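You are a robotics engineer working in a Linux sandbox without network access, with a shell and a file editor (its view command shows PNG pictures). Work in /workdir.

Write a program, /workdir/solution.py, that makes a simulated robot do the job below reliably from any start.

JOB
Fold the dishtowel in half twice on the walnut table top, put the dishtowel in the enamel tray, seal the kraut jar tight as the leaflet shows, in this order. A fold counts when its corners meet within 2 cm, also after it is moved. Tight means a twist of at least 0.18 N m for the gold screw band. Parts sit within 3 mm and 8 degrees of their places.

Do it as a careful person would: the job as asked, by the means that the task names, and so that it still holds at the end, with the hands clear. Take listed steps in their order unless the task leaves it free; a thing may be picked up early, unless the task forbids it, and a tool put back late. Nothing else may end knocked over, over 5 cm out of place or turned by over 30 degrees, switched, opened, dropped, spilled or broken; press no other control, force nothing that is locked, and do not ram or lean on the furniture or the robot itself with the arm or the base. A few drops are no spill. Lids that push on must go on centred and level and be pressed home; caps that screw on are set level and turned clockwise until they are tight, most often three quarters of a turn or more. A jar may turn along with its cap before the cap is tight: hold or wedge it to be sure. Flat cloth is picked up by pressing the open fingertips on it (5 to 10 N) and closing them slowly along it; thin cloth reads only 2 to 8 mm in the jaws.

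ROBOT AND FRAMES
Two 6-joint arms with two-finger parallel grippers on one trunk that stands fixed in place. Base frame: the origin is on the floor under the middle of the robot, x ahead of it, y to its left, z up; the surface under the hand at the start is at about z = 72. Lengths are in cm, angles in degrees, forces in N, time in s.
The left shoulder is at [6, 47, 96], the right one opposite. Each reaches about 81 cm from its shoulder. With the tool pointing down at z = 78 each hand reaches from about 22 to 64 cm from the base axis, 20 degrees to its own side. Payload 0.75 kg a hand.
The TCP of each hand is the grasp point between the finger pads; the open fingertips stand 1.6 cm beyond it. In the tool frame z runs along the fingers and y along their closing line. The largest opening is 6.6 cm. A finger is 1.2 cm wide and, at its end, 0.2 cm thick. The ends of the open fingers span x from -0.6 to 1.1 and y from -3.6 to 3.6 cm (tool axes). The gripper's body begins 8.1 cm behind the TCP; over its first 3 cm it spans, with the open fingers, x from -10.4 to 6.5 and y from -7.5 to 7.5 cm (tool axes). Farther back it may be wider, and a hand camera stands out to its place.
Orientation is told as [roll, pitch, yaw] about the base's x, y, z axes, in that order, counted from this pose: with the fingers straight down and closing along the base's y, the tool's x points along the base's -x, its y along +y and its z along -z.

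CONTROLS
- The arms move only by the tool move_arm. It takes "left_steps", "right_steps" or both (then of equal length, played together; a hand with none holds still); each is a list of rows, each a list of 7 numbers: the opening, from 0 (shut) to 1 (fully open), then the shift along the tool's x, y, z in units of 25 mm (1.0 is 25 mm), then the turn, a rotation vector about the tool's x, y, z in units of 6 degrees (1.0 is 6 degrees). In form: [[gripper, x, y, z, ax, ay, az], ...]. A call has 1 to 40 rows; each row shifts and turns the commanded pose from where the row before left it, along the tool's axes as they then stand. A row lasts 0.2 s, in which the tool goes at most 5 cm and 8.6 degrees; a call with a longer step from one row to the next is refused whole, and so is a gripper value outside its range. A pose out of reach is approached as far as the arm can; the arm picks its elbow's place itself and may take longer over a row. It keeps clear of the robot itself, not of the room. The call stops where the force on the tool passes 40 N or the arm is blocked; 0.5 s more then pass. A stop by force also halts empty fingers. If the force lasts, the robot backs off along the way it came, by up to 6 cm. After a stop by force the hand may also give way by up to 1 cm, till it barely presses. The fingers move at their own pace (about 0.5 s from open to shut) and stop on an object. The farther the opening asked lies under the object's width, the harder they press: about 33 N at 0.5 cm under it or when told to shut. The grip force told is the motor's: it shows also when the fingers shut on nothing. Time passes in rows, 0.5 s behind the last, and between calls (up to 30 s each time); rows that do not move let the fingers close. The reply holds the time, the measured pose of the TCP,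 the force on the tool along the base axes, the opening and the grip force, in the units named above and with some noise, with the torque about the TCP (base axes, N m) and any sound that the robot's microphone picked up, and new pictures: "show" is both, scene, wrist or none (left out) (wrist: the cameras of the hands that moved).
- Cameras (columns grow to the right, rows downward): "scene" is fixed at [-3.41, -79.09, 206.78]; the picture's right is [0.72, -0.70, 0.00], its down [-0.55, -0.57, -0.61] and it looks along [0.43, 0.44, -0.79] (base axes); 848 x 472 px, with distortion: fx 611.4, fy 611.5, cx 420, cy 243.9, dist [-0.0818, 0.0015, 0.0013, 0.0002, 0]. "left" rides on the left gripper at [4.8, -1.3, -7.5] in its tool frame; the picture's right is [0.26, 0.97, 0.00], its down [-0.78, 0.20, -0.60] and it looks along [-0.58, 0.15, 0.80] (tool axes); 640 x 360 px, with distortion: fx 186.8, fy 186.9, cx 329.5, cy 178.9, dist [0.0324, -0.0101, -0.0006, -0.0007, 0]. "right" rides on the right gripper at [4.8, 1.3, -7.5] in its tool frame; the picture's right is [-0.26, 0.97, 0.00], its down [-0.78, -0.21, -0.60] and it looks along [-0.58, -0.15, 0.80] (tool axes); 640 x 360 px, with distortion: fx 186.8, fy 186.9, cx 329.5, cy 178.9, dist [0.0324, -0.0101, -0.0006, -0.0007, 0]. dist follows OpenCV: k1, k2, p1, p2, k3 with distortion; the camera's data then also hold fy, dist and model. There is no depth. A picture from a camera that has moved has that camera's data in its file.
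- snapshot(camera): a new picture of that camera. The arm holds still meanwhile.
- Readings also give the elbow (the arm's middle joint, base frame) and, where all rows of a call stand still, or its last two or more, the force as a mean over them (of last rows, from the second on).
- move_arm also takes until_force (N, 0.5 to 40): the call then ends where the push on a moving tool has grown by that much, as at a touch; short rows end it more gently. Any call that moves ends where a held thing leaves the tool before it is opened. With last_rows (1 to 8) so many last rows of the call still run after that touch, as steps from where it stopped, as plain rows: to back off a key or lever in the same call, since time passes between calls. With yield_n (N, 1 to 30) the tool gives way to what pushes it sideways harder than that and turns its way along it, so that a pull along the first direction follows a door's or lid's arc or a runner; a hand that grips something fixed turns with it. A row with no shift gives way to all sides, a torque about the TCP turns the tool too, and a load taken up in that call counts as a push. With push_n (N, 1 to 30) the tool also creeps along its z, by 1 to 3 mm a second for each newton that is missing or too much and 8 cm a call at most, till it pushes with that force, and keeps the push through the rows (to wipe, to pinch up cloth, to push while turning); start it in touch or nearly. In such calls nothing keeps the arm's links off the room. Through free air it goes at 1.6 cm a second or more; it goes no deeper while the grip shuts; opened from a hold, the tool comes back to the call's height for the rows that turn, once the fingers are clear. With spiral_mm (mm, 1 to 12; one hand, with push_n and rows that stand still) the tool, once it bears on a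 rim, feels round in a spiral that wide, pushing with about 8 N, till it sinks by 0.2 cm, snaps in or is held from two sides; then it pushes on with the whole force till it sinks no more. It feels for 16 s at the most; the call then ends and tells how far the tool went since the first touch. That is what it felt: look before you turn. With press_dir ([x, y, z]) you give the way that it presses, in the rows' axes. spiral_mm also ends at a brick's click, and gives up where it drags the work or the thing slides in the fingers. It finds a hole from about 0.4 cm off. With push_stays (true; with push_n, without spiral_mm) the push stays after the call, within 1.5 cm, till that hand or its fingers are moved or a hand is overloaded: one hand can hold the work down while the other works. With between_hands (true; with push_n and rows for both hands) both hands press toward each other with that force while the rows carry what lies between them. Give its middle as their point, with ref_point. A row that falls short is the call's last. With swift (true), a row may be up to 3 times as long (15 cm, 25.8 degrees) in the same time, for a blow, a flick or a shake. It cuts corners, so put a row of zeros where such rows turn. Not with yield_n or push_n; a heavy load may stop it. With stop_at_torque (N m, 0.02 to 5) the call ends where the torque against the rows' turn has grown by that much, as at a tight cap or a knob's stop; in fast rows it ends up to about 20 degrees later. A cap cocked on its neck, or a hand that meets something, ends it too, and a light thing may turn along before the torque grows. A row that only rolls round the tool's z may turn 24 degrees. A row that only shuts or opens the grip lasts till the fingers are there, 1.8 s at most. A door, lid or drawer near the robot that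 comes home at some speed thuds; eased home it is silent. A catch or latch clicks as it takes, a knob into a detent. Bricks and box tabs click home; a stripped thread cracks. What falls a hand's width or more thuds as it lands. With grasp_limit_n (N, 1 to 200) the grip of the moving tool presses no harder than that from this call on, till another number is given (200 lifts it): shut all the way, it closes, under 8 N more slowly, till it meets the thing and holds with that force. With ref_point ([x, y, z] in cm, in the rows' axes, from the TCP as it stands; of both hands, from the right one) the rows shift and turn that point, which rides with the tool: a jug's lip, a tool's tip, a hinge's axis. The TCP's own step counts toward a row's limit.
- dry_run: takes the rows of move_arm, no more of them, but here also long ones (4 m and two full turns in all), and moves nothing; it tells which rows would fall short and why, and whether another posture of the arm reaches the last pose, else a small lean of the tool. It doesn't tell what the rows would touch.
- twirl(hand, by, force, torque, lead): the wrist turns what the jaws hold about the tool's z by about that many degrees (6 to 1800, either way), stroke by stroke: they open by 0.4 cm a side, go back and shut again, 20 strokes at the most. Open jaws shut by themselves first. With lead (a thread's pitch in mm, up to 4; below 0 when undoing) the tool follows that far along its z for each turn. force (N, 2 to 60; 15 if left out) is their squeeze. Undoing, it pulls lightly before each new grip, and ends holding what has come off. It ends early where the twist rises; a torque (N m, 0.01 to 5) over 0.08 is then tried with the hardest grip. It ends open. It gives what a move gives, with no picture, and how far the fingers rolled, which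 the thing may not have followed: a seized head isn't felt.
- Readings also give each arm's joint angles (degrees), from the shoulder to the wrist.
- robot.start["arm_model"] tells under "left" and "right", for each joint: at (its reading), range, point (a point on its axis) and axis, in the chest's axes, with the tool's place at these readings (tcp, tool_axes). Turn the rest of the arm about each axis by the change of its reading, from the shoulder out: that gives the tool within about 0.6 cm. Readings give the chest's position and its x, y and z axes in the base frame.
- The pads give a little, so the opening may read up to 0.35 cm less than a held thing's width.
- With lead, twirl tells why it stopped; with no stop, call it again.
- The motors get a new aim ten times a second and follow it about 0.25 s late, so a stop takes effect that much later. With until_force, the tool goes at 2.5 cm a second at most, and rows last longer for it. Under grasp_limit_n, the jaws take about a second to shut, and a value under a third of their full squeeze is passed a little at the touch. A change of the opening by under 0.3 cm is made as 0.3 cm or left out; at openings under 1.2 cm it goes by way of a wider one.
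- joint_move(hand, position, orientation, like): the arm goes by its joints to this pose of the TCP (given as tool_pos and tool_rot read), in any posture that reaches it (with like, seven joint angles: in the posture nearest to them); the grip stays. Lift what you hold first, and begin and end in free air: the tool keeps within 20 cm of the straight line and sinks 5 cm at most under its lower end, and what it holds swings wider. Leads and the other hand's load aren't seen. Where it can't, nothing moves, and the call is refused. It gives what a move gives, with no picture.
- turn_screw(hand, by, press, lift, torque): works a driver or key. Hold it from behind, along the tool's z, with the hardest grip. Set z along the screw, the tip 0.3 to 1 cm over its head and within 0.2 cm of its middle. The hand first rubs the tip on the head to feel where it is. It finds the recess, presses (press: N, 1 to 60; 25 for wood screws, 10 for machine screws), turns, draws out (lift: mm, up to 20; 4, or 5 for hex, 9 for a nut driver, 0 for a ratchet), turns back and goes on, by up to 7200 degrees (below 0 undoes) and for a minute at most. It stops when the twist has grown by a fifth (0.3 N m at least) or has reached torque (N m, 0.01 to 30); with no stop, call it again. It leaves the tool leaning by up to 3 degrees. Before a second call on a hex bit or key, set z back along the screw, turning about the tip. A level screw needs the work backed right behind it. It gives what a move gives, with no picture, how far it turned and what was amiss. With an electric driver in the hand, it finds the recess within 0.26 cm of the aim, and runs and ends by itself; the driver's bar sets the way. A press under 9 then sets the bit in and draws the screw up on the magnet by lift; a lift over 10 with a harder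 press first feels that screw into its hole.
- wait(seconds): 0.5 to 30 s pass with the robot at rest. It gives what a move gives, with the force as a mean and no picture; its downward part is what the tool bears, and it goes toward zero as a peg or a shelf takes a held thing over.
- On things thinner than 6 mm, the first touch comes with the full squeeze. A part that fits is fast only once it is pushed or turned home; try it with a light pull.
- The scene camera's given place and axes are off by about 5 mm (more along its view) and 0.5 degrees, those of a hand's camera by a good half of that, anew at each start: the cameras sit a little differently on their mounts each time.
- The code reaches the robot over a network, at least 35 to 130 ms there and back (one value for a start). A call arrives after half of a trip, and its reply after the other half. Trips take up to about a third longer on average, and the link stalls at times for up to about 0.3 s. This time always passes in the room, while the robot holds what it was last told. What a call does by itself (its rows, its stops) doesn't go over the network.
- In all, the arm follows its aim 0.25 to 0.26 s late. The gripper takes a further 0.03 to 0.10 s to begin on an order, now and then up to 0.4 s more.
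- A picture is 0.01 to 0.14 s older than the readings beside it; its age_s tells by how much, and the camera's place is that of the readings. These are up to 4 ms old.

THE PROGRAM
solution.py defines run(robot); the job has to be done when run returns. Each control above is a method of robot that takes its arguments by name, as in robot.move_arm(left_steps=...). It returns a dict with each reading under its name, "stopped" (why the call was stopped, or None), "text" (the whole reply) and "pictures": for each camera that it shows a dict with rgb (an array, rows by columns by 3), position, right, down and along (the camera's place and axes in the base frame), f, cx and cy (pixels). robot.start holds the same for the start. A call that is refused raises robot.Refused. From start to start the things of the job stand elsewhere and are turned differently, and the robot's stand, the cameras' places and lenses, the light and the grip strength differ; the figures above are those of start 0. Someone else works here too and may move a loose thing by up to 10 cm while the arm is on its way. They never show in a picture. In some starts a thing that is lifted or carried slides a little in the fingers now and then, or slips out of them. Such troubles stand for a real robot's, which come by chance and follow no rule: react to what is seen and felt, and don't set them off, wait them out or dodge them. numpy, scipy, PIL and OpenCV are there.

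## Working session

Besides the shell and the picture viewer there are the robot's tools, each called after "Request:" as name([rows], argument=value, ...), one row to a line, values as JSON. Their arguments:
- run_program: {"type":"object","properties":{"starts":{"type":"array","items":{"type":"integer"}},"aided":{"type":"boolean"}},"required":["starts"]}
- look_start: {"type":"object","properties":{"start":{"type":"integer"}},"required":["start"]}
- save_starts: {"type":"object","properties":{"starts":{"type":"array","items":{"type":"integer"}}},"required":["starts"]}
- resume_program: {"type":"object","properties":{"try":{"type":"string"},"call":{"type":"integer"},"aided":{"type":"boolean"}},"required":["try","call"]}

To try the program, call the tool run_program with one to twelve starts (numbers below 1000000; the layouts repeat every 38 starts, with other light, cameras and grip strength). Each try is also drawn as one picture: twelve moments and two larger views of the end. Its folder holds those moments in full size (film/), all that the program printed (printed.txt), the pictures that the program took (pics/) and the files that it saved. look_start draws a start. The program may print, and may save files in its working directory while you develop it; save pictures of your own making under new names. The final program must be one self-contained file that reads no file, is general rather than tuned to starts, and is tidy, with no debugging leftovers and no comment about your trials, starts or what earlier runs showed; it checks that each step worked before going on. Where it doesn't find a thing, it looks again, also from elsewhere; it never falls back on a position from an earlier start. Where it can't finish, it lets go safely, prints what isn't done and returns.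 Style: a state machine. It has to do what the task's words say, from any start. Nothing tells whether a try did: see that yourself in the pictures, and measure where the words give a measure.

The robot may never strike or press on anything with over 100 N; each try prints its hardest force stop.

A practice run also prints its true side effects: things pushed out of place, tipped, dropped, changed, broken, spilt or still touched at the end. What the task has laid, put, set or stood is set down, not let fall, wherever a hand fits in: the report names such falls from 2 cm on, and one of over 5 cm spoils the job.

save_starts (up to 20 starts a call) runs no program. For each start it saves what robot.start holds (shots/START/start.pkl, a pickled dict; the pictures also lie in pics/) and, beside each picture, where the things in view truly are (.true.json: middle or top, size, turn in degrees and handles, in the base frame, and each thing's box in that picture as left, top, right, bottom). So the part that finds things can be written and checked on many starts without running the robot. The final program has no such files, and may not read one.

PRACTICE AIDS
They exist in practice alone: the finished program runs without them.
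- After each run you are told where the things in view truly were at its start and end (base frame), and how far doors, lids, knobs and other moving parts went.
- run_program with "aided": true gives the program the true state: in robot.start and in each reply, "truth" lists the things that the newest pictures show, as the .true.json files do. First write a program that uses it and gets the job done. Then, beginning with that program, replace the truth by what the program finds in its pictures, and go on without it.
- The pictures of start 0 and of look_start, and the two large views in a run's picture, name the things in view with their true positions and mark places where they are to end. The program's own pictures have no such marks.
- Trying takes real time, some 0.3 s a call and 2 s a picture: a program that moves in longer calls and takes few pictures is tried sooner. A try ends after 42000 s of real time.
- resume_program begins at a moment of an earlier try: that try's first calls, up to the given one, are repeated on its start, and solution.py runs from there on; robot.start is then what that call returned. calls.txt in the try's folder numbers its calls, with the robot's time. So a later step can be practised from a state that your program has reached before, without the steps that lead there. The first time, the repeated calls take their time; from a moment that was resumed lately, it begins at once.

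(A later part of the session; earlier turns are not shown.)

View /workdir/v/ov0.png

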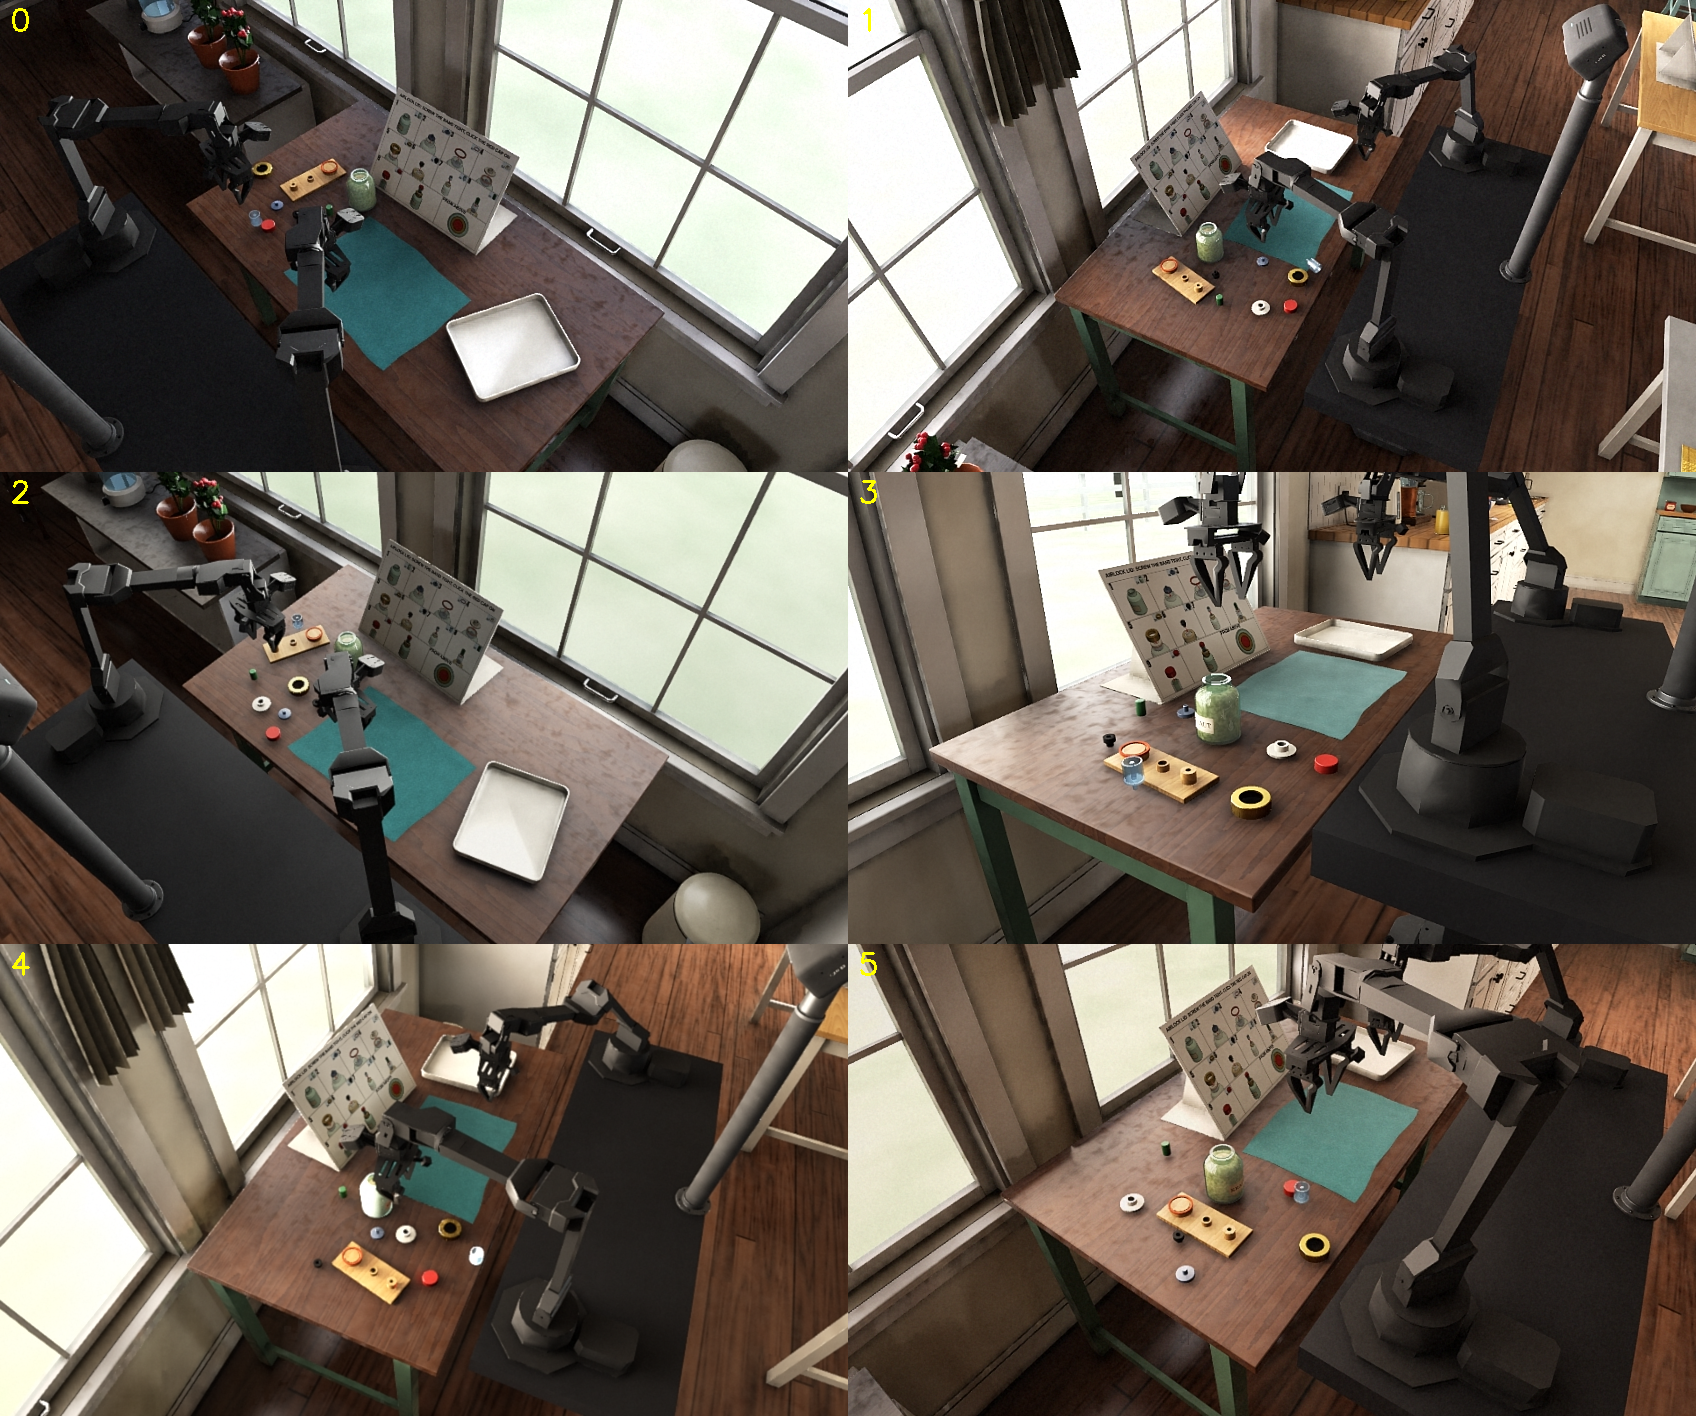

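View /workdir/v/ov6.png

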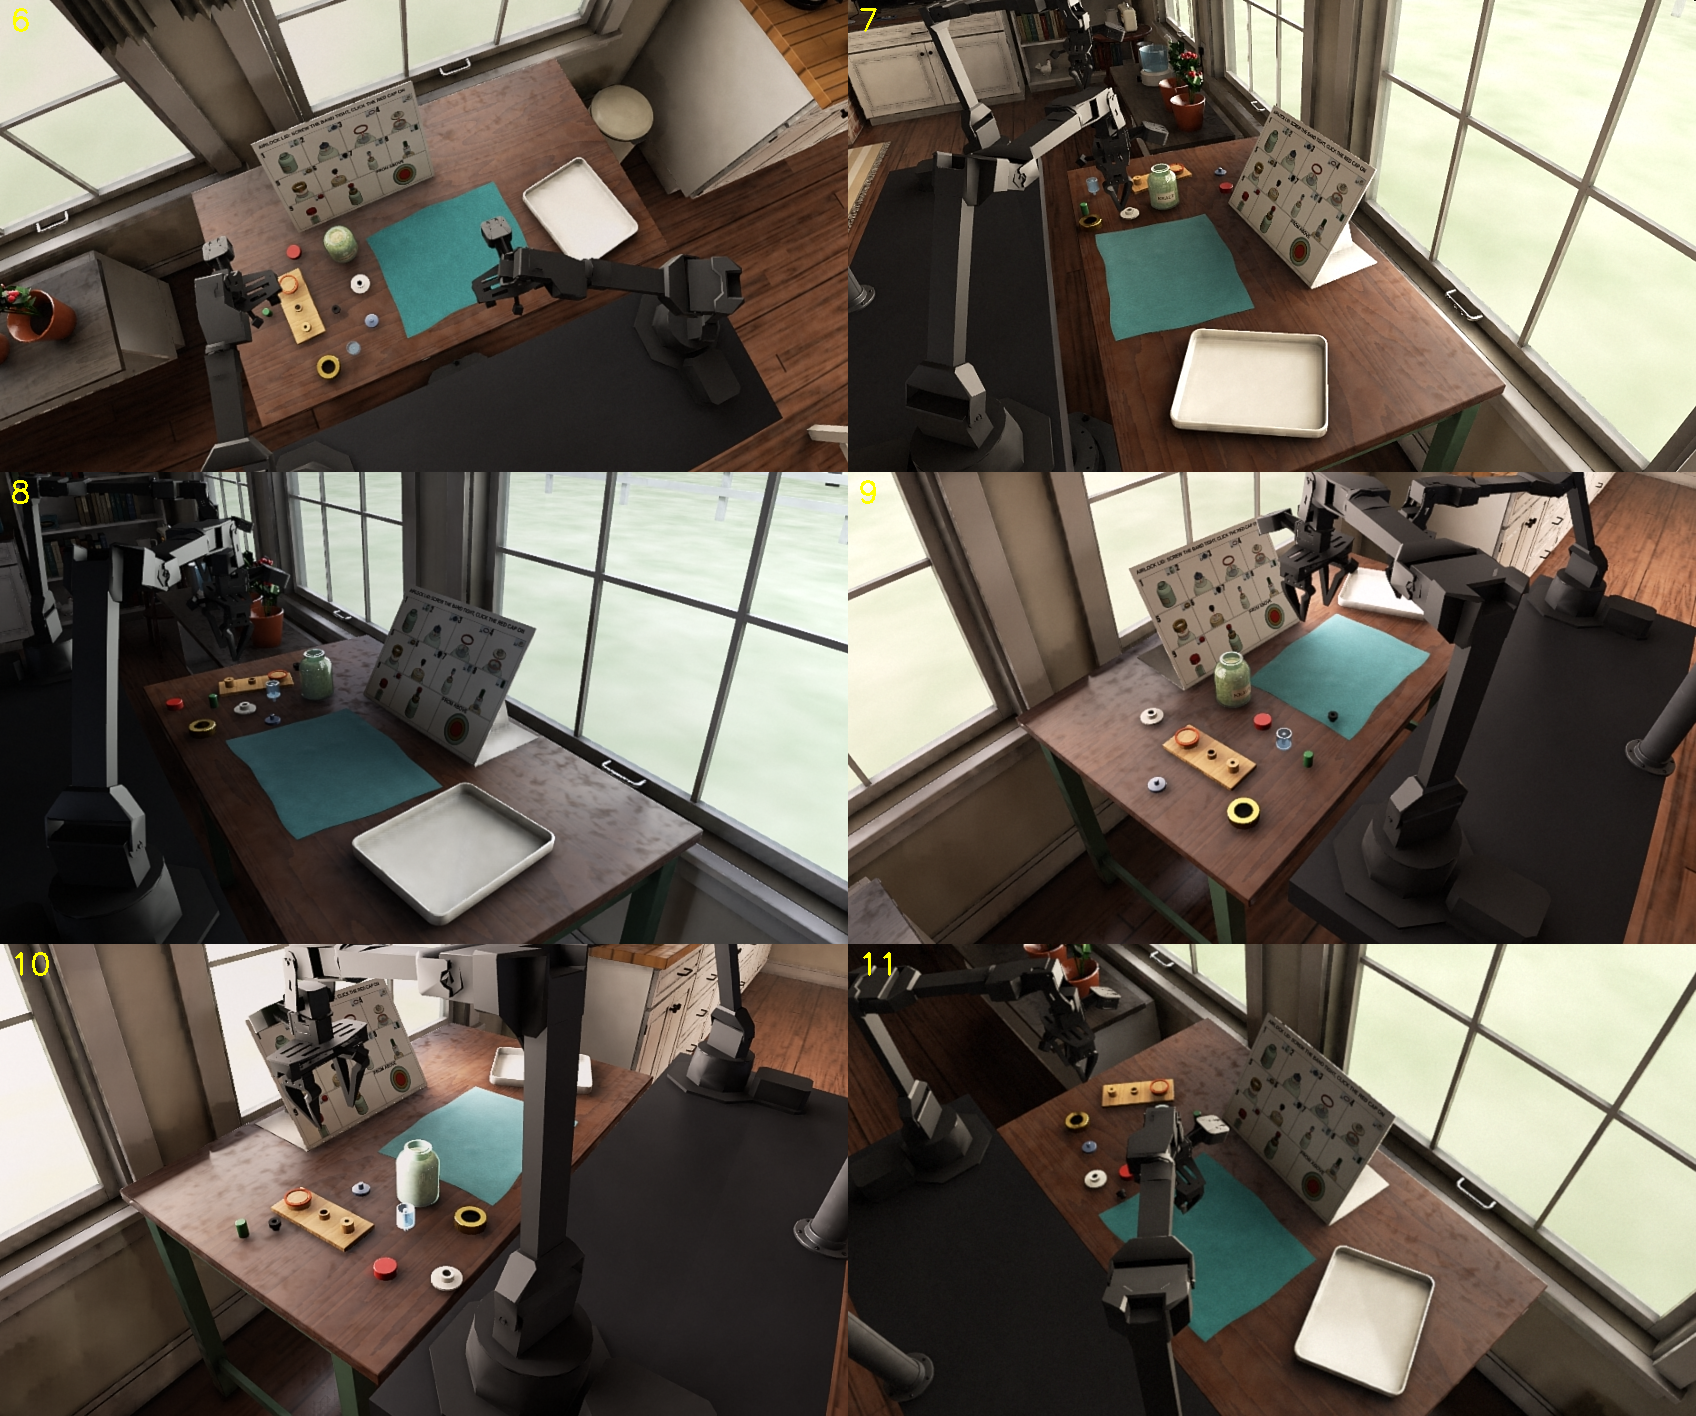

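View /workdir/v/ov12.png

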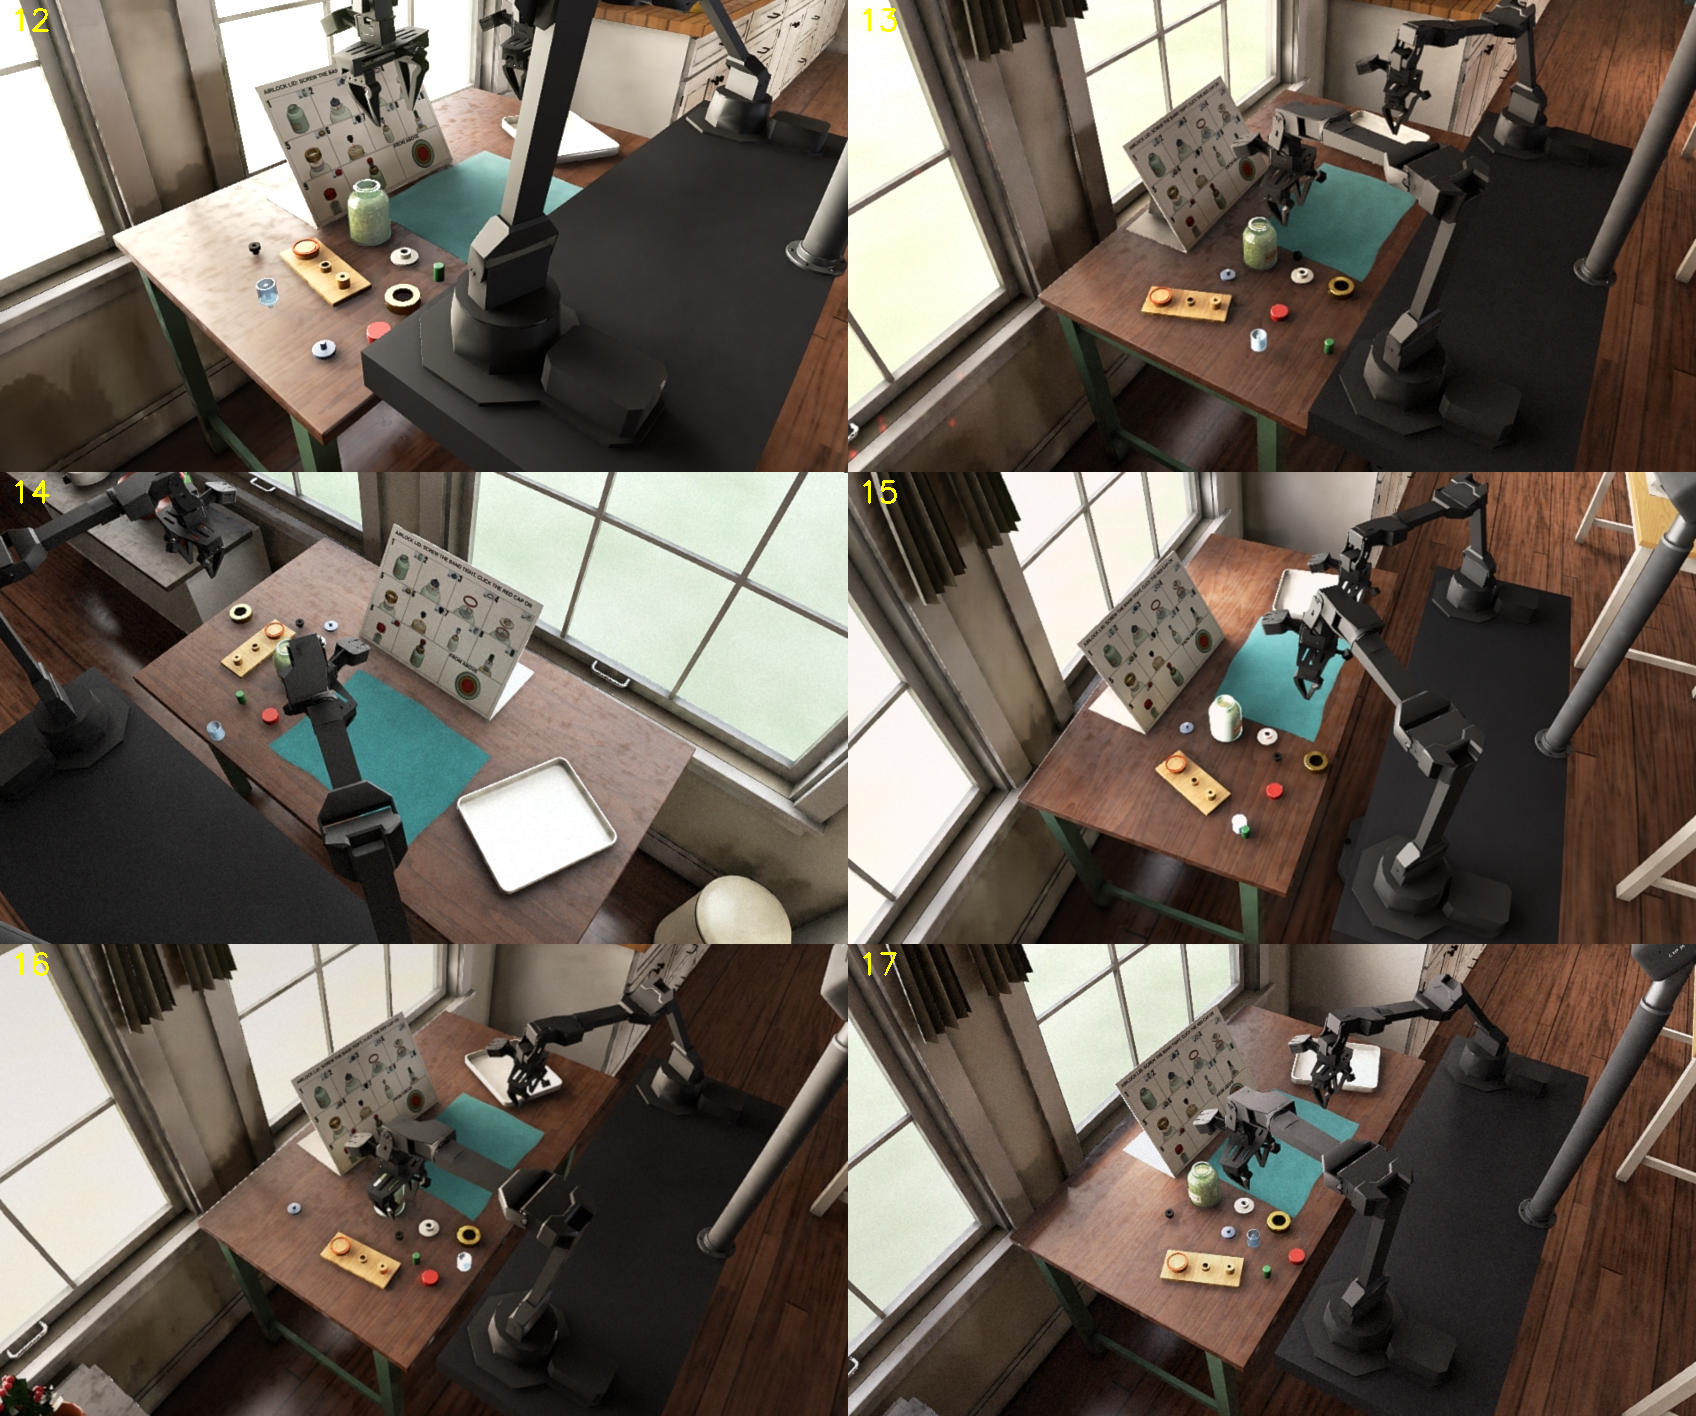

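```bash
cd /workdir; cat > ov2.py <<'E'
import json,cv2,numpy as np,pickle
short={'kraut jar':'jar','stoneware pickle weight':'wt','orange jar gasket':'gsk','white airlock lid':'lid','black rubber bung':'bung','clear airlock chamber':'cham','green airlock bell':'bell','gold screw band':'band','red airlock cap':'cap','airlock parts board':'board','enamel tray':'tray','dishtowel':'towel','walnut table top':'table'}
for s in range(38):
    T={}
    for c in ['scene','left','right']:
        for t in json.load(open(f'shots/{s}/pics/000_{c}.true.json'))['things']:
            T[t['name']]=t
    o=f'{s:2d} '
    for n,k in short.items():
        t=T.get(n)
        if t is None: o+=f'{k}:- '; continue
        c=t.get('centre',t.get('top'))
        o+=f"{k}:{c[0]:.0f},{c[1]:.0f}"+(f"/{t['yaw']:.0f}" if k in('tray','board') else '')+(f"(T{t['tilt']})" if t.get('tilt') else '')+' '
    for n in T:
        if n not in short: o+=' ['+n+']'
    d=pickle.load(open(f'shots/{s}/start.pkl','rb'))
    p=d['pictures']['scene']
    print(o, 'cam',np.round(p['position']).astype(int),int(p['f']),int(d['pictures']['left']['f']),d['pictures']['left']['rgb'].shape[:2],p['rgb'].shape[:2])
E
python3 ov2.py
```

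```text
 0 jar:68,20 wt:48,36 gsk:68,37 lid:51,23 bung:50,29 cham:40,34 bell:58,23 band:54,51 cap:42,32 board:- tray:62,-42/-114 towel:51,-5 table:64,-3  cam [ -3 -79 207] 611 186 (360, 640) (472, 848)
 1 jar:65,22 wt:49,18 gsk:73,34 lid:42,35 bung:60,30(T180) cham:35,14(T91) bell:53,38 band:37,20 cap:34,31 board:67,35/-105 tray:59,-41/-93 towel:51,-5 table:64,-3  cam [ -8 132 210] 611 186 (360, 640) (472, 848)
 2 jar:62,20 wt:37,21 gsk:62,35 lid:35,28 bung:45,16 cham:62,42 bell:40,38 band:46,24 cap:30,18 board:57,38/-114 tray:51,-46/-73 towel:44,-9 table:59,-8  cam [-15 -73 209] 611 186 (360, 640) (472, 848)
 3 jar:51,30 wt:62,26 gsk:58,46 lid:38,31 bung:66,44 cham:52,52 bell:70,31 band:34,47 cap:29,31 board:52,46/-96 tray:51,-34/-96 towel:46,-0 table:59,2  cam [  0 101 118] 533 186 (360, 640) (472, 848)
 4 jar:57,26 wt:52,34 gsk:55,44 lid:46,31 bung:62,48 cham:26,32 bell:67,26 band:35,26 cap:35,41 board:49,45/-103 tray:53,-38/-89 towel:46,-0 table:59,2  cam [ 11 103 198] 561 186 (360, 640) (472, 848)
 5 jar:53,33 wt:45,55 gsk:56,43 lid:66,47 bung:52,49 cham:38,27 bell:72,31 band:29,36 cap:41,24 board:50,43/-90 tray:- towel:44,-0 table:59,2  [kraut jar leaflet] cam [  2  91 148] 497 186 (360, 640) (472, 848)
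 6 jar:60,21 wt:38,21 gsk:56,38 lid:49,20 bung:45,29 cham:33,28 bell:51,46 band:32,36 cap:64,34 board:50,38/-87 tray:44,-44/-79 towel:47,-6 table:59,-3  cam [ 17  16 201] 484 186 (360, 640) (472, 848)
 7 jar:49,30 wt:69,40 gsk:56,45 lid:39,27 bung:53,36(T90) cham:31,43 bell:27,33 band:28,26 cap:68,30 board:50,44/-78 tray:50,-39/-117 towel:43,0 table:59,2  cam [ 30 -98 150] 515 186 (360, 640) (472, 848)
 8 jar:62,20 wt:46,12 gsk:56,33 lid:43,21 bung:63,38 cham:51,22 bell:37,28 band:31,17 cap:29,34 board:50,34/-105 tray:54,-47/-83 towel:49,-11 table:59,-8  cam [   9 -105  136] 580 186 (360, 640) (472, 848)
 9 jar:59,26 wt:54,55 gsk:57,43 lid:69,42 bung:37,18(T1) cham:40,32 bell:34,32 band:36,50 cap:48,28 board:51,43/-89 tray:54,-39/-70 towel:46,-0 table:59,2  cam [ -3  90 150] 510 186 (360, 640) (472, 848)
10 jar:44,17 wt:54,22 gsk:60,33 lid:27,32 bung:59,40 cham:40,26 bell:62,45 band:31,18 cap:36,36 board:54,33/-89 tray:50,-49/-66 towel:46,-10 table:59,-8  cam [ -5  82 135] 533 186 (360, 640) (472, 848)
11 jar:50,23 wt:34,35 gsk:59,39 lid:30,25 bung:33,16(T65) cham:44,18(T90) bell:61,24 band:36,44 cap:37,21 board:54,42/-124 tray:53,-42/-64 towel:41,-5 table:54,-3  [kraut jar leaflet] cam [  6 -65 184] 587 186 (360, 640) (472, 848)
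12 jar:49,31 wt:30,57 gsk:52,44 lid:38,32 bung:61,50 cham:45,57 bell:29,32 band:30,41 cap:27,49 board:46,45/-97 tray:45,-34/-120 towel:41,5 table:54,7  [kraut jar leaflet] cam [-20  90 132] 541 186 (360, 640) (472, 848)
13 jar:50,21 wt:54,30 gsk:62,44 lid:38,22 bung:42,16 cham:36,45 bell:24,38 band:29,21 cap:37,35 board:57,42/-69 tray:- towel:41,-5 table:54,-3  cam [ -6 114 170] 600 186 (360, 640) (472, 848)
14 jar:50,29 wt:68,34 gsk:56,43 lid:61,32 bung:63,40 cham:26,30 bell:37,34 band:56,56 cap:38,24 board:50,43/-90 tray:54,-38/-117 towel:47,-2 table:59,2  cam [  2 -49 181] 566 186 (360, 640) (472, 848)
15 jar:58,15 wt:68,18 gsk:66,31 lid:47,14 bung:43,19 cham:45,40(T180) bell:42,42 band:33,18 cap:40,29 board:- tray:- towel:51,-10 table:64,-8  cam [ 17 100 194] 582 186 (360, 640) (472, 848)
16 jar:55,28 wt:75,44 gsk:56,47 lid:42,28 bung:46,35 cham:28,33 bell:38,38 band:32,25 cap:33,41 board:50,46/-85 tray:- towel:49,-1 table:59,2  cam [ -6  99 192] 570 186 (360, 640) (472, 848)
17 jar:57,26 wt:45,34 gsk:51,48 lid:46,24 bung:61,36 cham:38,34 bell:31,40 band:36,25 cap:27,32 board:45,46/-68 tray:- towel:48,0 table:59,2  [kraut jar leaflet] cam [ -3 101 191] 571 186 (360, 640) (472, 848)
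18 jar:60,36 wt:65,59 gsk:60,47 lid:50,36 bung:32,42 cham:53,46(T20) bell:38,46 band:39,36 cap:72,32 board:54,47/-94 tray:61,-35/-111 towel:53,4 table:64,7  cam [ -2  93 212] 566 186 (360, 640) (472, 848)
19 jar:56,26 wt:27,31 gsk:56,43 lid:47,31 bung:40,50 cham:32,22 bell:55,56 band:36,30 cap:37,38 board:50,43/-89 tray:45,-38/-113 towel:46,-0 table:59,2  [kraut jar leaflet] cam [ -7 -54 177] 542 186 (360, 640) (472, 848)
20 jar:59,31 wt:45,38 gsk:56,52 lid:46,31 bung:66,49 cham:48,54 bell:53,42 band:32,39 cap:34,50 board:51,51/-81 tray:46,-32/-106 towel:46,5 table:59,7  cam [ -7  90 202] 543 186 (360, 640) (472, 848)
21 jar:57,20 wt:48,18 gsk:52,34 lid:35,23 bung:26,34 cham:35,45 bell:73,36 band:26,22 cap:36,49 board:46,35/-95 tray:48,-38/-94 towel:37,-5 table:54,-3  [kraut jar leaflet] cam [  4 -77 179] 580 186 (360, 640) (472, 848)
22 jar:65,26 wt:38,32 gsk:70,42 lid:52,25 bung:44,13(T1) cham:44,34 bell:40,41 band:40,24 cap:47,34 board:- tray:46,-42/-101 towel:51,-5 table:64,-3  cam [ 17  67 179] 442 186 (360, 640) (472, 848)
23 jar:59,28 wt:33,30 gsk:67,43 lid:41,26 bung:26,24 cham:35,37 bell:40,34 band:46,56 cap:28,37 board:61,44/-98 tray:47,-37/-83 towel:43,-0 table:59,2  [kraut jar leaflet] cam [-63 100 223] 611 186 (360, 640) (472, 848)
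24 jar:57,29 wt:37,36 gsk:66,44 lid:48,32 bung:47,52 cham:68,28 bell:56,56 band:44,45 cap:42,26 board:60,43/-84 tray:- towel:51,-0 table:64,2  cam [-34 118 213] 611 186 (360, 640) (472, 848)
25 jar:57,26 wt:38,36 gsk:66,44 lid:39,25 bung:55,35 cham:38,44 bell:63,34 band:29,27 cap:45,38 board:60,45/-95 tray:54,-38/-100 towel:43,-1 table:59,2  cam [ 13  77 170] 445 186 (360, 640) (472, 848)
26 jar:52,22 wt:41,22 gsk:57,34 lid:30,15 bung:35,12 cham:53,12 bell:28,23 band:32,38 cap:45,46 board:51,34/-89 tray:53,-46/-88 towel:46,-10 table:59,-8  cam [-14 -86 209] 611 186 (360, 640) (472, 848)
27 jar:61,22 wt:75,30 gsk:56,33 lid:38,43 bung:37,32 cham:56,12 bell:45,44 band:45,19 cap:31,22 board:50,33/-90 tray:56,-48/-69 towel:46,-10 table:59,-8  cam [ -3  69 214] 543 186 (360, 640) (472, 848)
28 jar:65,25 wt:34,39 gsk:62,38 lid:51,50 bung:51,24 cham:52,19 bell:56,27 band:33,29 cap:38,20 board:- tray:62,-43/-120 towel:51,-5 table:64,-3  cam [ 15  65 175] 439 186 (360, 640) (472, 848)
29 jar:57,34 wt:63,44 gsk:48,48 lid:39,31 bung:42,22(T1) cham:34,18(T90) bell:64,53 band:27,52 cap:56,47 board:42,48/-91 tray:51,-31/-100 towel:41,5 table:54,7  [kraut jar leaflet] cam [  5 101 202] 538 186 (360, 640) (472, 848)
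30 jar:53,25 wt:35,42 gsk:56,45 lid:71,38 bung:30,40 cham:41,22 bell:46,24 band:32,28 cap:40,29 board:51,47/-117 tray:42,-37/-108 towel:46,-0 table:59,2  cam [ 18 -91 164] 524 186 (360, 640) (472, 848)
31 jar:49,20 wt:42,33 gsk:62,44 lid:38,20 bung:56,46 cham:29,43 bell:59,14 band:28,27 cap:27,40 board:- tray:50,-42/-109 towel:47,-5 table:54,-3  cam [ 29  98 149] 480 186 (360, 640) (472, 848)
32 jar:60,20 wt:36,31 gsk:56,33 lid:49,16 bung:52,9 cham:26,20 bell:32,12 band:30,28 cap:56,44 board:50,33/-90 tray:54,-48/-115 towel:46,-10 table:59,-8  cam [   0 -103  130] 596 186 (360, 640) (472, 848)
33 jar:55,26 wt:65,31 gsk:59,46 lid:25,30 bung:65,39 cham:54,35 bell:40,41 band:65,22 cap:44,25 board:53,46/-91 tray:59,-36/-113 towel:50,-1 table:59,2  cam [  6 -48 185] 595 186 (360, 640) (472, 848)
34 jar:60,23 wt:35,28 gsk:62,33 lid:50,20 bung:45,33(T65) cham:69,23 bell:40,41 band:41,16 cap:70,40 board:56,33/-90 tray:- towel:51,-10 table:64,-8  cam [-19 100 232] 611 186 (360, 640) (472, 848)
35 jar:54,16 wt:45,39 gsk:56,31 lid:44,18 bung:62,31 cham:35,31 bell:32,13 band:31,21 cap:60,45 board:50,31/-87 tray:42,-46/-80 towel:42,-11 table:59,-8  cam [  22 -118  196] 611 186 (360, 640) (472, 848)
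36 jar:58,26 wt:29,38 gsk:56,43 lid:46,31 bung:56,36 cham:46,50 bell:38,26 band:30,28 cap:72,36 board:50,43/-90 tray:55,-40/-87 towel:42,-1 table:59,2  [kraut jar leaflet] cam [ -30 -106  224] 611 186 (360, 640) (472, 848)
37 jar:60,36 wt:71,50 gsk:57,48 lid:49,31 bung:43,24 cham:38,45 bell:49,57 band:29,33 cap:37,29 board:51,48/-88 tray:54,-29/-83 towel:46,5 table:59,7  cam [-28  85 194] 604 186 (360, 640) (472, 848)
```

```bash
mkdir -p /workdir/dev; cd /workdir; cat > dev/xlib.py <<'E'
import numpy as np, pickle, os, time
from scipy.spatial.transform import Rotation as Rot
R0=np.diag([-1.,1.,-1.])
def rpy2R(r): return Rot.from_euler('xyz',r,degrees=True).as_matrix()@R0
def R2rpy(R): return Rot.from_matrix(R@R0).as_euler('xyz',degrees=True)
class X:
    def __init__(s,robot):
        s.r=robot; s.last=robot.start; s.log=[('start',{},robot.start)]
        s.grip={h:min(1.,robot.start[h+'_gripper_width']/6.6) for h in('left','right')}
        s.cmd={h:s.pose(h) for h in('left','right')}
    def pose(s,h): return np.array(s.last[h+'_tool_pos'],float),rpy2R(s.last[h+'_tool_rot'])
    def call(s,name,**k):
        t=time.time()
        r=getattr(s.r,name)(**k); s.log.append((name,k,r))
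        if 'left_tool_pos' in r: s.last=r
        s.dt=time.time()-t
        return r
    def rows(s,h,p,R,g=None,v=4.,w=8.,n=None):
        p0,Ra=s.cmd[h]; g=s.grip[h] if g is None else g
        rv=Rot.from_matrix(Ra.T@R).as_rotvec()
        if n is None: n=int(max(1,np.ceil(np.linalg.norm(p-p0)/v),np.ceil(np.degrees(np.linalg.norm(rv))/w)))
        out=[];Rc=Ra
        for i in range(n):
            out.append([float(g)]+(Rc.T@(p-p0)/n/2.5).tolist()+(np.degrees(rv)/n/6).tolist())
            Rc=Rc@Rot.from_rotvec(rv/n).as_matrix()
        s.cmd[h]=(np.array(p,float),R); s.grip[h]=g
        return out
    def go(s,h,p,rpy,g=None,v=4.,w=8.,hold=0,**k):
        R=rpy2R(rpy) if np.ndim(rpy)==1 else rpy
        rows=s.rows(h,np.array(p,float),R,g,v,w)+[[s.grip[h],0,0,0,0,0,0]]*hold
        while rows:
            r=s.call('move_arm',**{h+'_steps':rows[:40]},**k); rows=rows[40:]
        print(h,'cmd',np.round(p,2),np.round(R2rpy(R),1),'got',r[h+'_tool_pos'],r[h+'_tool_rot'],'F',r[h+'_wrist_force'],'w',r[h+'_gripper_width'],r['stopped'],'t',r['time_s'],'rt %.1f'%s.dt)
        return r
    def save(s): pickle.dump(s.log,open('log.pkl','wb'))
def lookR(h,along,up=(0,0,1),roll=None):
    pass
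E
cat > dev/e1.py <<'E'
def run(robot):
    x=X(robot)
    print(os.getcwd())
    for t in robot.start['truth']: print(t)
    try:
        r=x.go('right',[45,-9,100],[0,-20,0],show='wrist'); print(r['text'])
        x.go('right',[58,-9,100],[0,-25,0],show='wrist')
        x.go('right',[62,-12,94],[0,-25,0],show='wrist')
        x.go('right',[62,-2,94],[0,-25,0],show='wrist')
        x.go('right',[62,-2,86],[0,-25,0],show='wrist')
        x.go('right',[62,-12,86],[0,-25,0],show='wrist')
        x.go('right',[35,-30,100],[0,0,0],show='both')
        x.go('left',[62,8,100],[0,-25,0],show='wrist')
        x.go('left',[62,6,92],[0,-25,0],show='wrist')
        x.go('left',[40,30,92],[0,0,0],show='wrist')
    finally: x.save()
E
cat dev/xlib.py dev/e1.py > solution.py; grep -A14 -e '--- 19' ov.txt
```

```text
--- 19
   dishtowel [45.9, -0.1, 72.1] None None [[30.7, 20.8, 72.1], [30.7, -19.4, 72.1], [60.5, -20.4, 72.1], [60.4, 19.9, 72.1]] 
   walnut table top [59.0, 2.0, 72.0] [119.0, 69.0] -90.0  
   enamel tray [44.6, -37.7, 72.4] [21.0, 26.0] -113.0  
   kraut jar [56.1, 26.3, 77.7] [8.2, 8.2, 11.5] -94.0  [72.0, 83.5]
   stoneware pickle weight [27.3, 31.3, 73.0] [3.6, 3.6, 2.0] -36.0  [72.0, 74.0]
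   orange jar gasket [56.1, 43.1, 74.4] [5.1, 5.1, 0.4] -89.0  [74.2, 74.6]
   white airlock lid [47.2, 31.4, 73.0] [5.1, 5.1, 2.0] 8.0  [72.0, 74.0]
   black rubber bung [39.5, 50.2, 72.9] [2.2, 2.2, 1.9] 61.0  [72.0, 73.9]
   clear airlock chamber [32.4, 22.1, 74.5] [3.2, 3.2, 5.1] -101.0  [72.0, 77.1]
   green airlock bell [54.8, 56.0, 73.5] [1.9, 1.9, 3.1] 169.0  [72.0, 75.1]
   gold screw band [35.5, 29.8, 72.9] [5.8, 5.8, 1.9] 68.0  [72.0, 73.9]
   red airlock cap [36.6, 37.9, 72.8] [3.8, 3.8, 1.6] 82.0  [72.0, 73.6]
   airlock parts board [50.1, 42.9, 73.5] [8.0, 19.0, 3.0] -89.0  [72.0, 75.0]
   kraut jar leaflet [75.1, 15.9, 85.3] [42.0, 19.3, 26.5] -97.0  [72.0, 98.5]
```

Request:
run_program(starts=[19], aided=true)

```text
start 19: the program ran to its end; ended at 15 s after 10 calls; force stops 0; side effects: none; picture: runs/003_start19/film.png
truly, at the start (base frame, cm): dishtowel middle [45.9, -0.1, 72.1], its own corners [[30.7, 20.8, 72.1], [30.7, -19.4, 72.1], [60.5, -20.4, 72.1], [60.4, 19.9, 72.1]], 100% lying open; walnut table top top [59.0, 2.0, 72.0], turned -90.0 degrees; enamel tray top [44.6, -37.7, 72.4], turned -113.0 degrees; kraut jar middle [56.1, 26.3, 77.7], turned -94.0 degrees; stoneware pickle weight middle [27.3, 31.3, 73.0], turned -36.0 degrees; orange jar gasket middle [56.1, 43.1, 74.4], turned -89.0 degrees; white airlock lid middle [47.2, 31.4, 73.0], turned 8.0 degrees; black rubber bung middle [39.5, 50.2, 72.9], turned 61.0 degrees; clear airlock chamber middle [32.4, 22.1, 74.5], turned -101.0 degrees; green airlock bell middle [54.8, 56.0, 73.5], turned 169.0 degrees; gold screw band middle [35.5, 29.8, 72.9], turned 68.0 degrees; red airlock cap middle [36.6, 37.9, 72.8], turned 82.0 degrees; airlock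 parts board middle [50.1, 42.9, 73.5], turned -89.0 degrees; kraut jar leaflet middle [75.1, 15.9, 85.3], turned -97.0 degrees
truly, at the end (base frame, cm): dishtowel middle [45.9, -0.1, 72.1], its own corners [[30.7, 20.8, 72.1], [30.7, -19.4, 72.1], [60.5, -20.4, 72.1], [60.4, 19.9, 72.1]], 100% lying open; walnut table top top [59.0, 2.0, 72.0], turned -90.0 degrees; enamel tray top [44.6, -37.7, 72.4], turned -113.0 degrees; kraut jar middle [56.1, 26.3, 77.7], turned -94.0 degrees; stoneware pickle weight middle [27.3, 31.3, 73.0], turned -36.0 degrees; orange jar gasket middle [56.1, 43.1, 74.4], turned -89.0 degrees; white airlock lid middle [47.2, 31.4, 73.0], turned 8.0 degrees; black rubber bung middle [39.5, 50.2, 72.9], turned 61.0 degrees; clear airlock chamber middle [32.4, 22.1, 74.5], turned -101.0 degrees; green airlock bell middle [54.8, 56.0, 73.5], turned 169.0 degrees; gold screw band middle [35.5, 29.8, 72.9], turned 68.0 degrees; red airlock cap middle [36.6, 37.9, 72.8], turned 82.0 degrees; airlock parts board middle [50.1, 42.9, 73.5], turned -89.0 degrees; enamel tray middle [44.6, -37.7, 73.2], turned -113.0 degrees
ilt': 0, 'foot_top_z': [72.0, 73.9]}
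{'name': 'red airlock cap', 'centre': [36.6, 37.9, 72.8], 'size': [3.8, 3.8, 1.6], 'yaw': 82.0, 'tilt': 0, 'foot_top_z': [72.0, 73.6]}
{'name': 'airlock parts board', 'centre': [50.1, 42.9, 73.5], 'size': [8.0, 19.0, 3.0], 'yaw': -89.0, 'tilt': 0, 'foot_top_z': [72.0, 75.0]}
{'name': 'kraut jar leaflet', 'centre': [75.1, 15.9, 85.3], 'size': [42.0, 19.3, 26.5], 'yaw': -97.0, 'tilt': 0, 'foot_top_z': [72.0, 98.5]}
right cmd [ 45  -9 100] [  0. -20.   0.] got [44.93, -8.65, 98.72] [-0.8, -18.6, 0.1] F [14.9, 17.3, 4.1] w 6.61 None t 1.4 rt 6.1
time_s: 1.4
left_tool_pos: [40.6, 35.52, 107.48]
left_tool_rot: [0.1, 0.5, 0.0]
left_wrist_force: [0.7, 0.3, 0.6]
left_wrist_torque: [0.12, 0.09, 0.0]
left_gripper_width: 6.61
left_grip_force: 0.1
left_joint angles: [18.4, 1.4, 0.0, 85.6, 0.0, 93.6, 18.3]
left_elbow: [12.29, 44.93, 125.9]
right_tool_pos: [44.93, -8.65, 98.72]
right_tool_rot: [-0.8, -18.6, 0.1]
right_wrist_force: [14.9, 17.3, 4.1]
right_wrist_torque: [-0.13, 0.23, -0.1]
right_gripper_width: 6.61
right_grip_force: 0.0
right_joint angles: [49.8, 30.9, 0.0, 61.0, -14.9, 76.9, 51.7]
right_elbow: [19.18, -31.31, 118.7]
right joints allow a turn about the tool's z of: [120.0, -220.0]
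chest position: [-0.01, -0.01, 95.99]
chest axes: [[1.0, 0.0, 0.0], [0.0, 1.0, 0.0], [0.0, 0.0, 1.0]]
right cmd [ 58  -9 100] [  0. -25.   0.] got [55.65, -8.85, 100.75] [1.2, -24.5, -0.4] F [-7.7, -6.8, -0.4] w 6.61 None t 2.8 rt 6.2
right cmd [ 62 -12  94] [  0. -25.   0.] got [59.45, -11.91, 91.62] [-1.0, -22.1, 0.0] F [25.5, 21.7, 1.4] w 6.61 None t 3.8 rt 4.3
right cmd [62 -2 94] [  0. -25.   0.] got [59.58, -10.28, 94.66] [1.1, -24.4, -0.7] F [-9.0, -7.0, -0.5] w 6.61 None t 4.6 rt 4.0
right cmd [62 -2 86] [  0. -25.   0.] got [59.12, -10.57, 83.47] [-1.2, -21.7, 0.1] F [25.0, 19.9, -4.9] w 6.61 None t 5.7 rt 5.0
right cmd [ 62 -12  86] [  0. -25.   0.] got [59.25, -20.03, 84.32] [-0.2, -22.6, -0.3] F [18.1, 10.7, -3.3] w 6.61 None t 6.9 rt 5.7
right cmd [ 35 -30 100] [0. 0. 0.] got [32.97, -38.05, 99.93] [0.9, 1.0, 0.1] F [10.4, 3.6, 1.5] w 6.61 None t 9.4 rt 11.3
left cmd [ 62   8 100] [  0. -25.   0.] got [57.36, 14.11, 101.86] [-0.2, -20.1, 0.2] F [-7.9, 6.9, -1.8] w 6.61 None t 11.8 rt 9.0
left cmd [62  6 92] [  0. -25.   0.] got [56.55, 12.14, 91.49] [1.6, -18.0, -0.5] F [23.2, -16.4, 0.6] w 6.61 None t 12.9 rt 5.1
left cmd [40 30 92] [0. 0. 0.] got [34.82, 35.8, 95.23] [0.2, 5.3, 0.0] F [9.4, -4.6, -1.5] w 6.61 None t 15.3 rt 9.8
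```

```bash
cd /workdir; ls runs/003_start19 runs/003_start19/pics runs/003_start19/film; cat runs/003_start19/calls.txt; head -3 runs/003_start19/printed.txt; python3 - <<'E'
import pickle
L=pickle.load(open('runs/003_start19/log.pkl','rb'))
for n,k,r in L[1:]:
    print(r['text'].split('\n')[-3:], r['stopped'], list(r.keys())[-6:])
print(L[2][2]['text'])
E
```

```text
runs/003_start19:
calls.txt
film
film.png
log.pkl
pics
printed.txt
solution.py

runs/003_start19/film:
00_0s.png
01_0s.png
02_6s.png
03_6s.png
04_6s.png
05_9s.png
06_9s.png
07_15s.png
08_15s.png
09_15s.png
10_15s.png
11_15s.png

runs/003_start19/pics:
000_left.json
000_left.png
000_right.json
000_right.png
000_scene.json
000_scene.png
001_right.json
001_right.png
002_right.json
002_right.png
003_right.json
003_right.png
004_right.json
004_right.png
005_right.json
005_right.png
007_right.json
007_right.png
008_right.json
008_right.png
008_scene.json
008_scene.png
009_left.json
009_left.png
010_left.json
010_left.png
011_left.json
011_left.png
1 1.4 s move_arm
2 2.8 s move_arm
3 3.8 s move_arm
4 4.6 s move_arm
5 5.7 s move_arm
6 6.9 s move_arm
7 9.4 s move_arm
8 11.8 s move_arm
9 12.9 s move_arm
10 15.3 s move_arm
/workdir/runs/003_start19
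{'name': 'dishtowel', 'centre': [45.9, -0.1, 72.1], 'corners': [[30.7, 20.8, 72.1], [30.7, -19.4, 72.1], [60.5, -20.4, 72.1], [60.4, 19.9, 72.1]], 'top_z': 72.2, 'own_corners': [[30.7, 20.8, 72.1], [30.7, -19.4, 72.1], [60.5, -20.4, 72.1], [60.4, 19.9, 72.1]], 'lies_open': 1.0}
{'name': 'walnut table top', 'top': [59.0, 2.0, 72.0], 'size': [119.0, 69.0], 'yaw': -90.0}
["right joints allow a turn about the tool's z of: [120.0, -220.0]", 'chest position: [-0.01, -0.01, 95.99]', 'chest axes: [[1.0, 0.0, 0.0], [0.0, 1.0, 0.0], [0.0, 0.0, 1.0]]'] None ['right_elbow', "right joints allow a turn about the tool's z of", 'chest position', 'chest axes', 'truth', 'pictures']
["right joints allow a turn about the tool's z of: [130.0, -210.0]", 'chest position: [-0.01, -0.01, 95.99]', 'chest axes: [[1.0, 0.0, 0.0], [0.0, 1.0, 0.0], [0.0, 0.0, 1.0]]'] None ['right hand out of reach, approached as far as the arm can', "right joints allow a turn about the tool's z of", 'chest position', 'chest axes', 'truth', 'pictures']
["right joints allow a turn about the tool's z of: [130.0, -210.0]", 'chest position: [-0.01, -0.01, 95.99]', 'chest axes: [[1.0, 0.0, 0.0], [0.0, 1.0, 0.0], [0.0, 0.0, 1.0]]'] None ['right_elbow', "right joints allow a turn about the tool's z of", 'chest position', 'chest axes', 'truth', 'pictures']
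["right joints allow a turn about the tool's z of: [130.0, -210.0]", 'chest position: [-0.01, -0.01, 95.99]', 'chest axes: [[1.0, 0.0, 0.0], [0.0, 1.0, 0.0], [0.0, 0.0, 1.0]]'] None ['right hand out of reach, approached as far as the arm can', "right joints allow a turn about the tool's z of", 'chest position', 'chest axes', 'truth', 'pictures']
["right joints allow a turn about the tool's z of: [130.0, -210.0]", 'chest position: [-0.01, -0.01, 95.99]', 'chest axes: [[1.0, 0.0, 0.0], [0.0, 1.0, 0.0], [0.0, 0.0, 1.0]]'] None ['right_elbow', "right joints allow a turn about the tool's z of", 'chest position', 'chest axes', 'truth', 'pictures']
["right joints allow a turn about the tool's z of: [130.0, -210.0]", 'chest position: [-0.01, -0.01, 95.99]', 'chest axes: [[1.0, 0.0, 0.0], [0.0, 1.0, 0.0], [0.0, 0.0, 1.0]]'] None ['right_elbow', "right joints allow a turn about the tool's z of", 'chest position', 'chest axes', 'truth', 'pictures']
["right joints allow a turn about the tool's z of: [150.0, -190.0]", 'chest position: [-0.01, -0.01, 95.99]', 'chest axes: [[1.0, 0.0, 0.0], [0.0, 1.0, 0.0], [0.0, 0.0, 1.0]]'] None ['right_elbow', "right joints allow a turn about the tool's z of", 'chest position', 'chest axes', 'truth', 'pictures']
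["left joints allow a turn about the tool's z of: [200.0, -140.0]", 'chest position: [-0.01, -0.01, 95.99]', 'chest axes: [[1.0, 0.0, 0.0], [0.0, 1.0, 0.0], [0.0, 0.0, 1.0]]'] None ['right_elbow', "left joints allow a turn about the tool's z of", 'chest position', 'chest axes', 'truth', 'pictures']
["left joints allow a turn about the tool's z of: [210.0, -130.0]", 'chest position: [-0.01, -0.01, 95.99]', 'chest axes: [[1.0, 0.0, 0.0], [0.0, 1.0, 0.0], [0.0, 0.0, 1.0]]'] None ['right_elbow', "left joints allow a turn about the tool's z of", 'chest position', 'chest axes', 'truth', 'pictures']
["left joints allow a turn about the tool's z of: [190.0, -150.0]", 'chest position: [-0.01, -0.01, 95.99]', 'chest axes: [[1.0, 0.0, 0.0], [0.0, 1.0, 0.0], [0.0, 0.0, 1.0]]'] None ['right_elbow', "left joints allow a turn about the tool's z of", 'chest position', 'chest axes', 'truth', 'pictures']
time_s: 2.8
left_tool_pos: [40.6, 35.51, 107.48]
left_tool_rot: [0.1, 0.5, 0.0]
left_wrist_force: [0.6, 0.6, 1.7]
left_wrist_torque: [0.09, 0.09, -0.01]
left_gripper_width: 6.61
left_grip_force: 0.0
left_joint angles: [18.4, 1.4, 0.0, 85.6, 0.0, 93.6, 18.3]
left_elbow: [12.29, 44.93, 125.9]
right_tool_pos: [55.65, -8.85, 100.75]
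right_tool_rot: [1.2, -24.5, -0.4]
right_wrist_force: [-7.7, -6.8, -0.4]
right_wrist_torque: [0.26, -0.19, 0.09]
right_gripper_width: 6.61
right_grip_force: 0.1
right_joint angles: [42.4, 54.6, 0.0, 15.1, -15.4, 91.1, 39.6]
right_elbow: [26.6, -28.2, 108.51]
right hand out of reach, approached as far as the arm can: row 4 (row 4: the arm is stretched; short by 2.2 cm and 1.0 degrees)
right joints allow a turn about the tool's z of: [130.0, -210.0]
chest position: [-0.01, -0.01, 95.99]
chest axes: [[1.0, 0.0, 0.0], [0.0, 1.0, 0.0], [0.0, 0.0, 1.0]]
```

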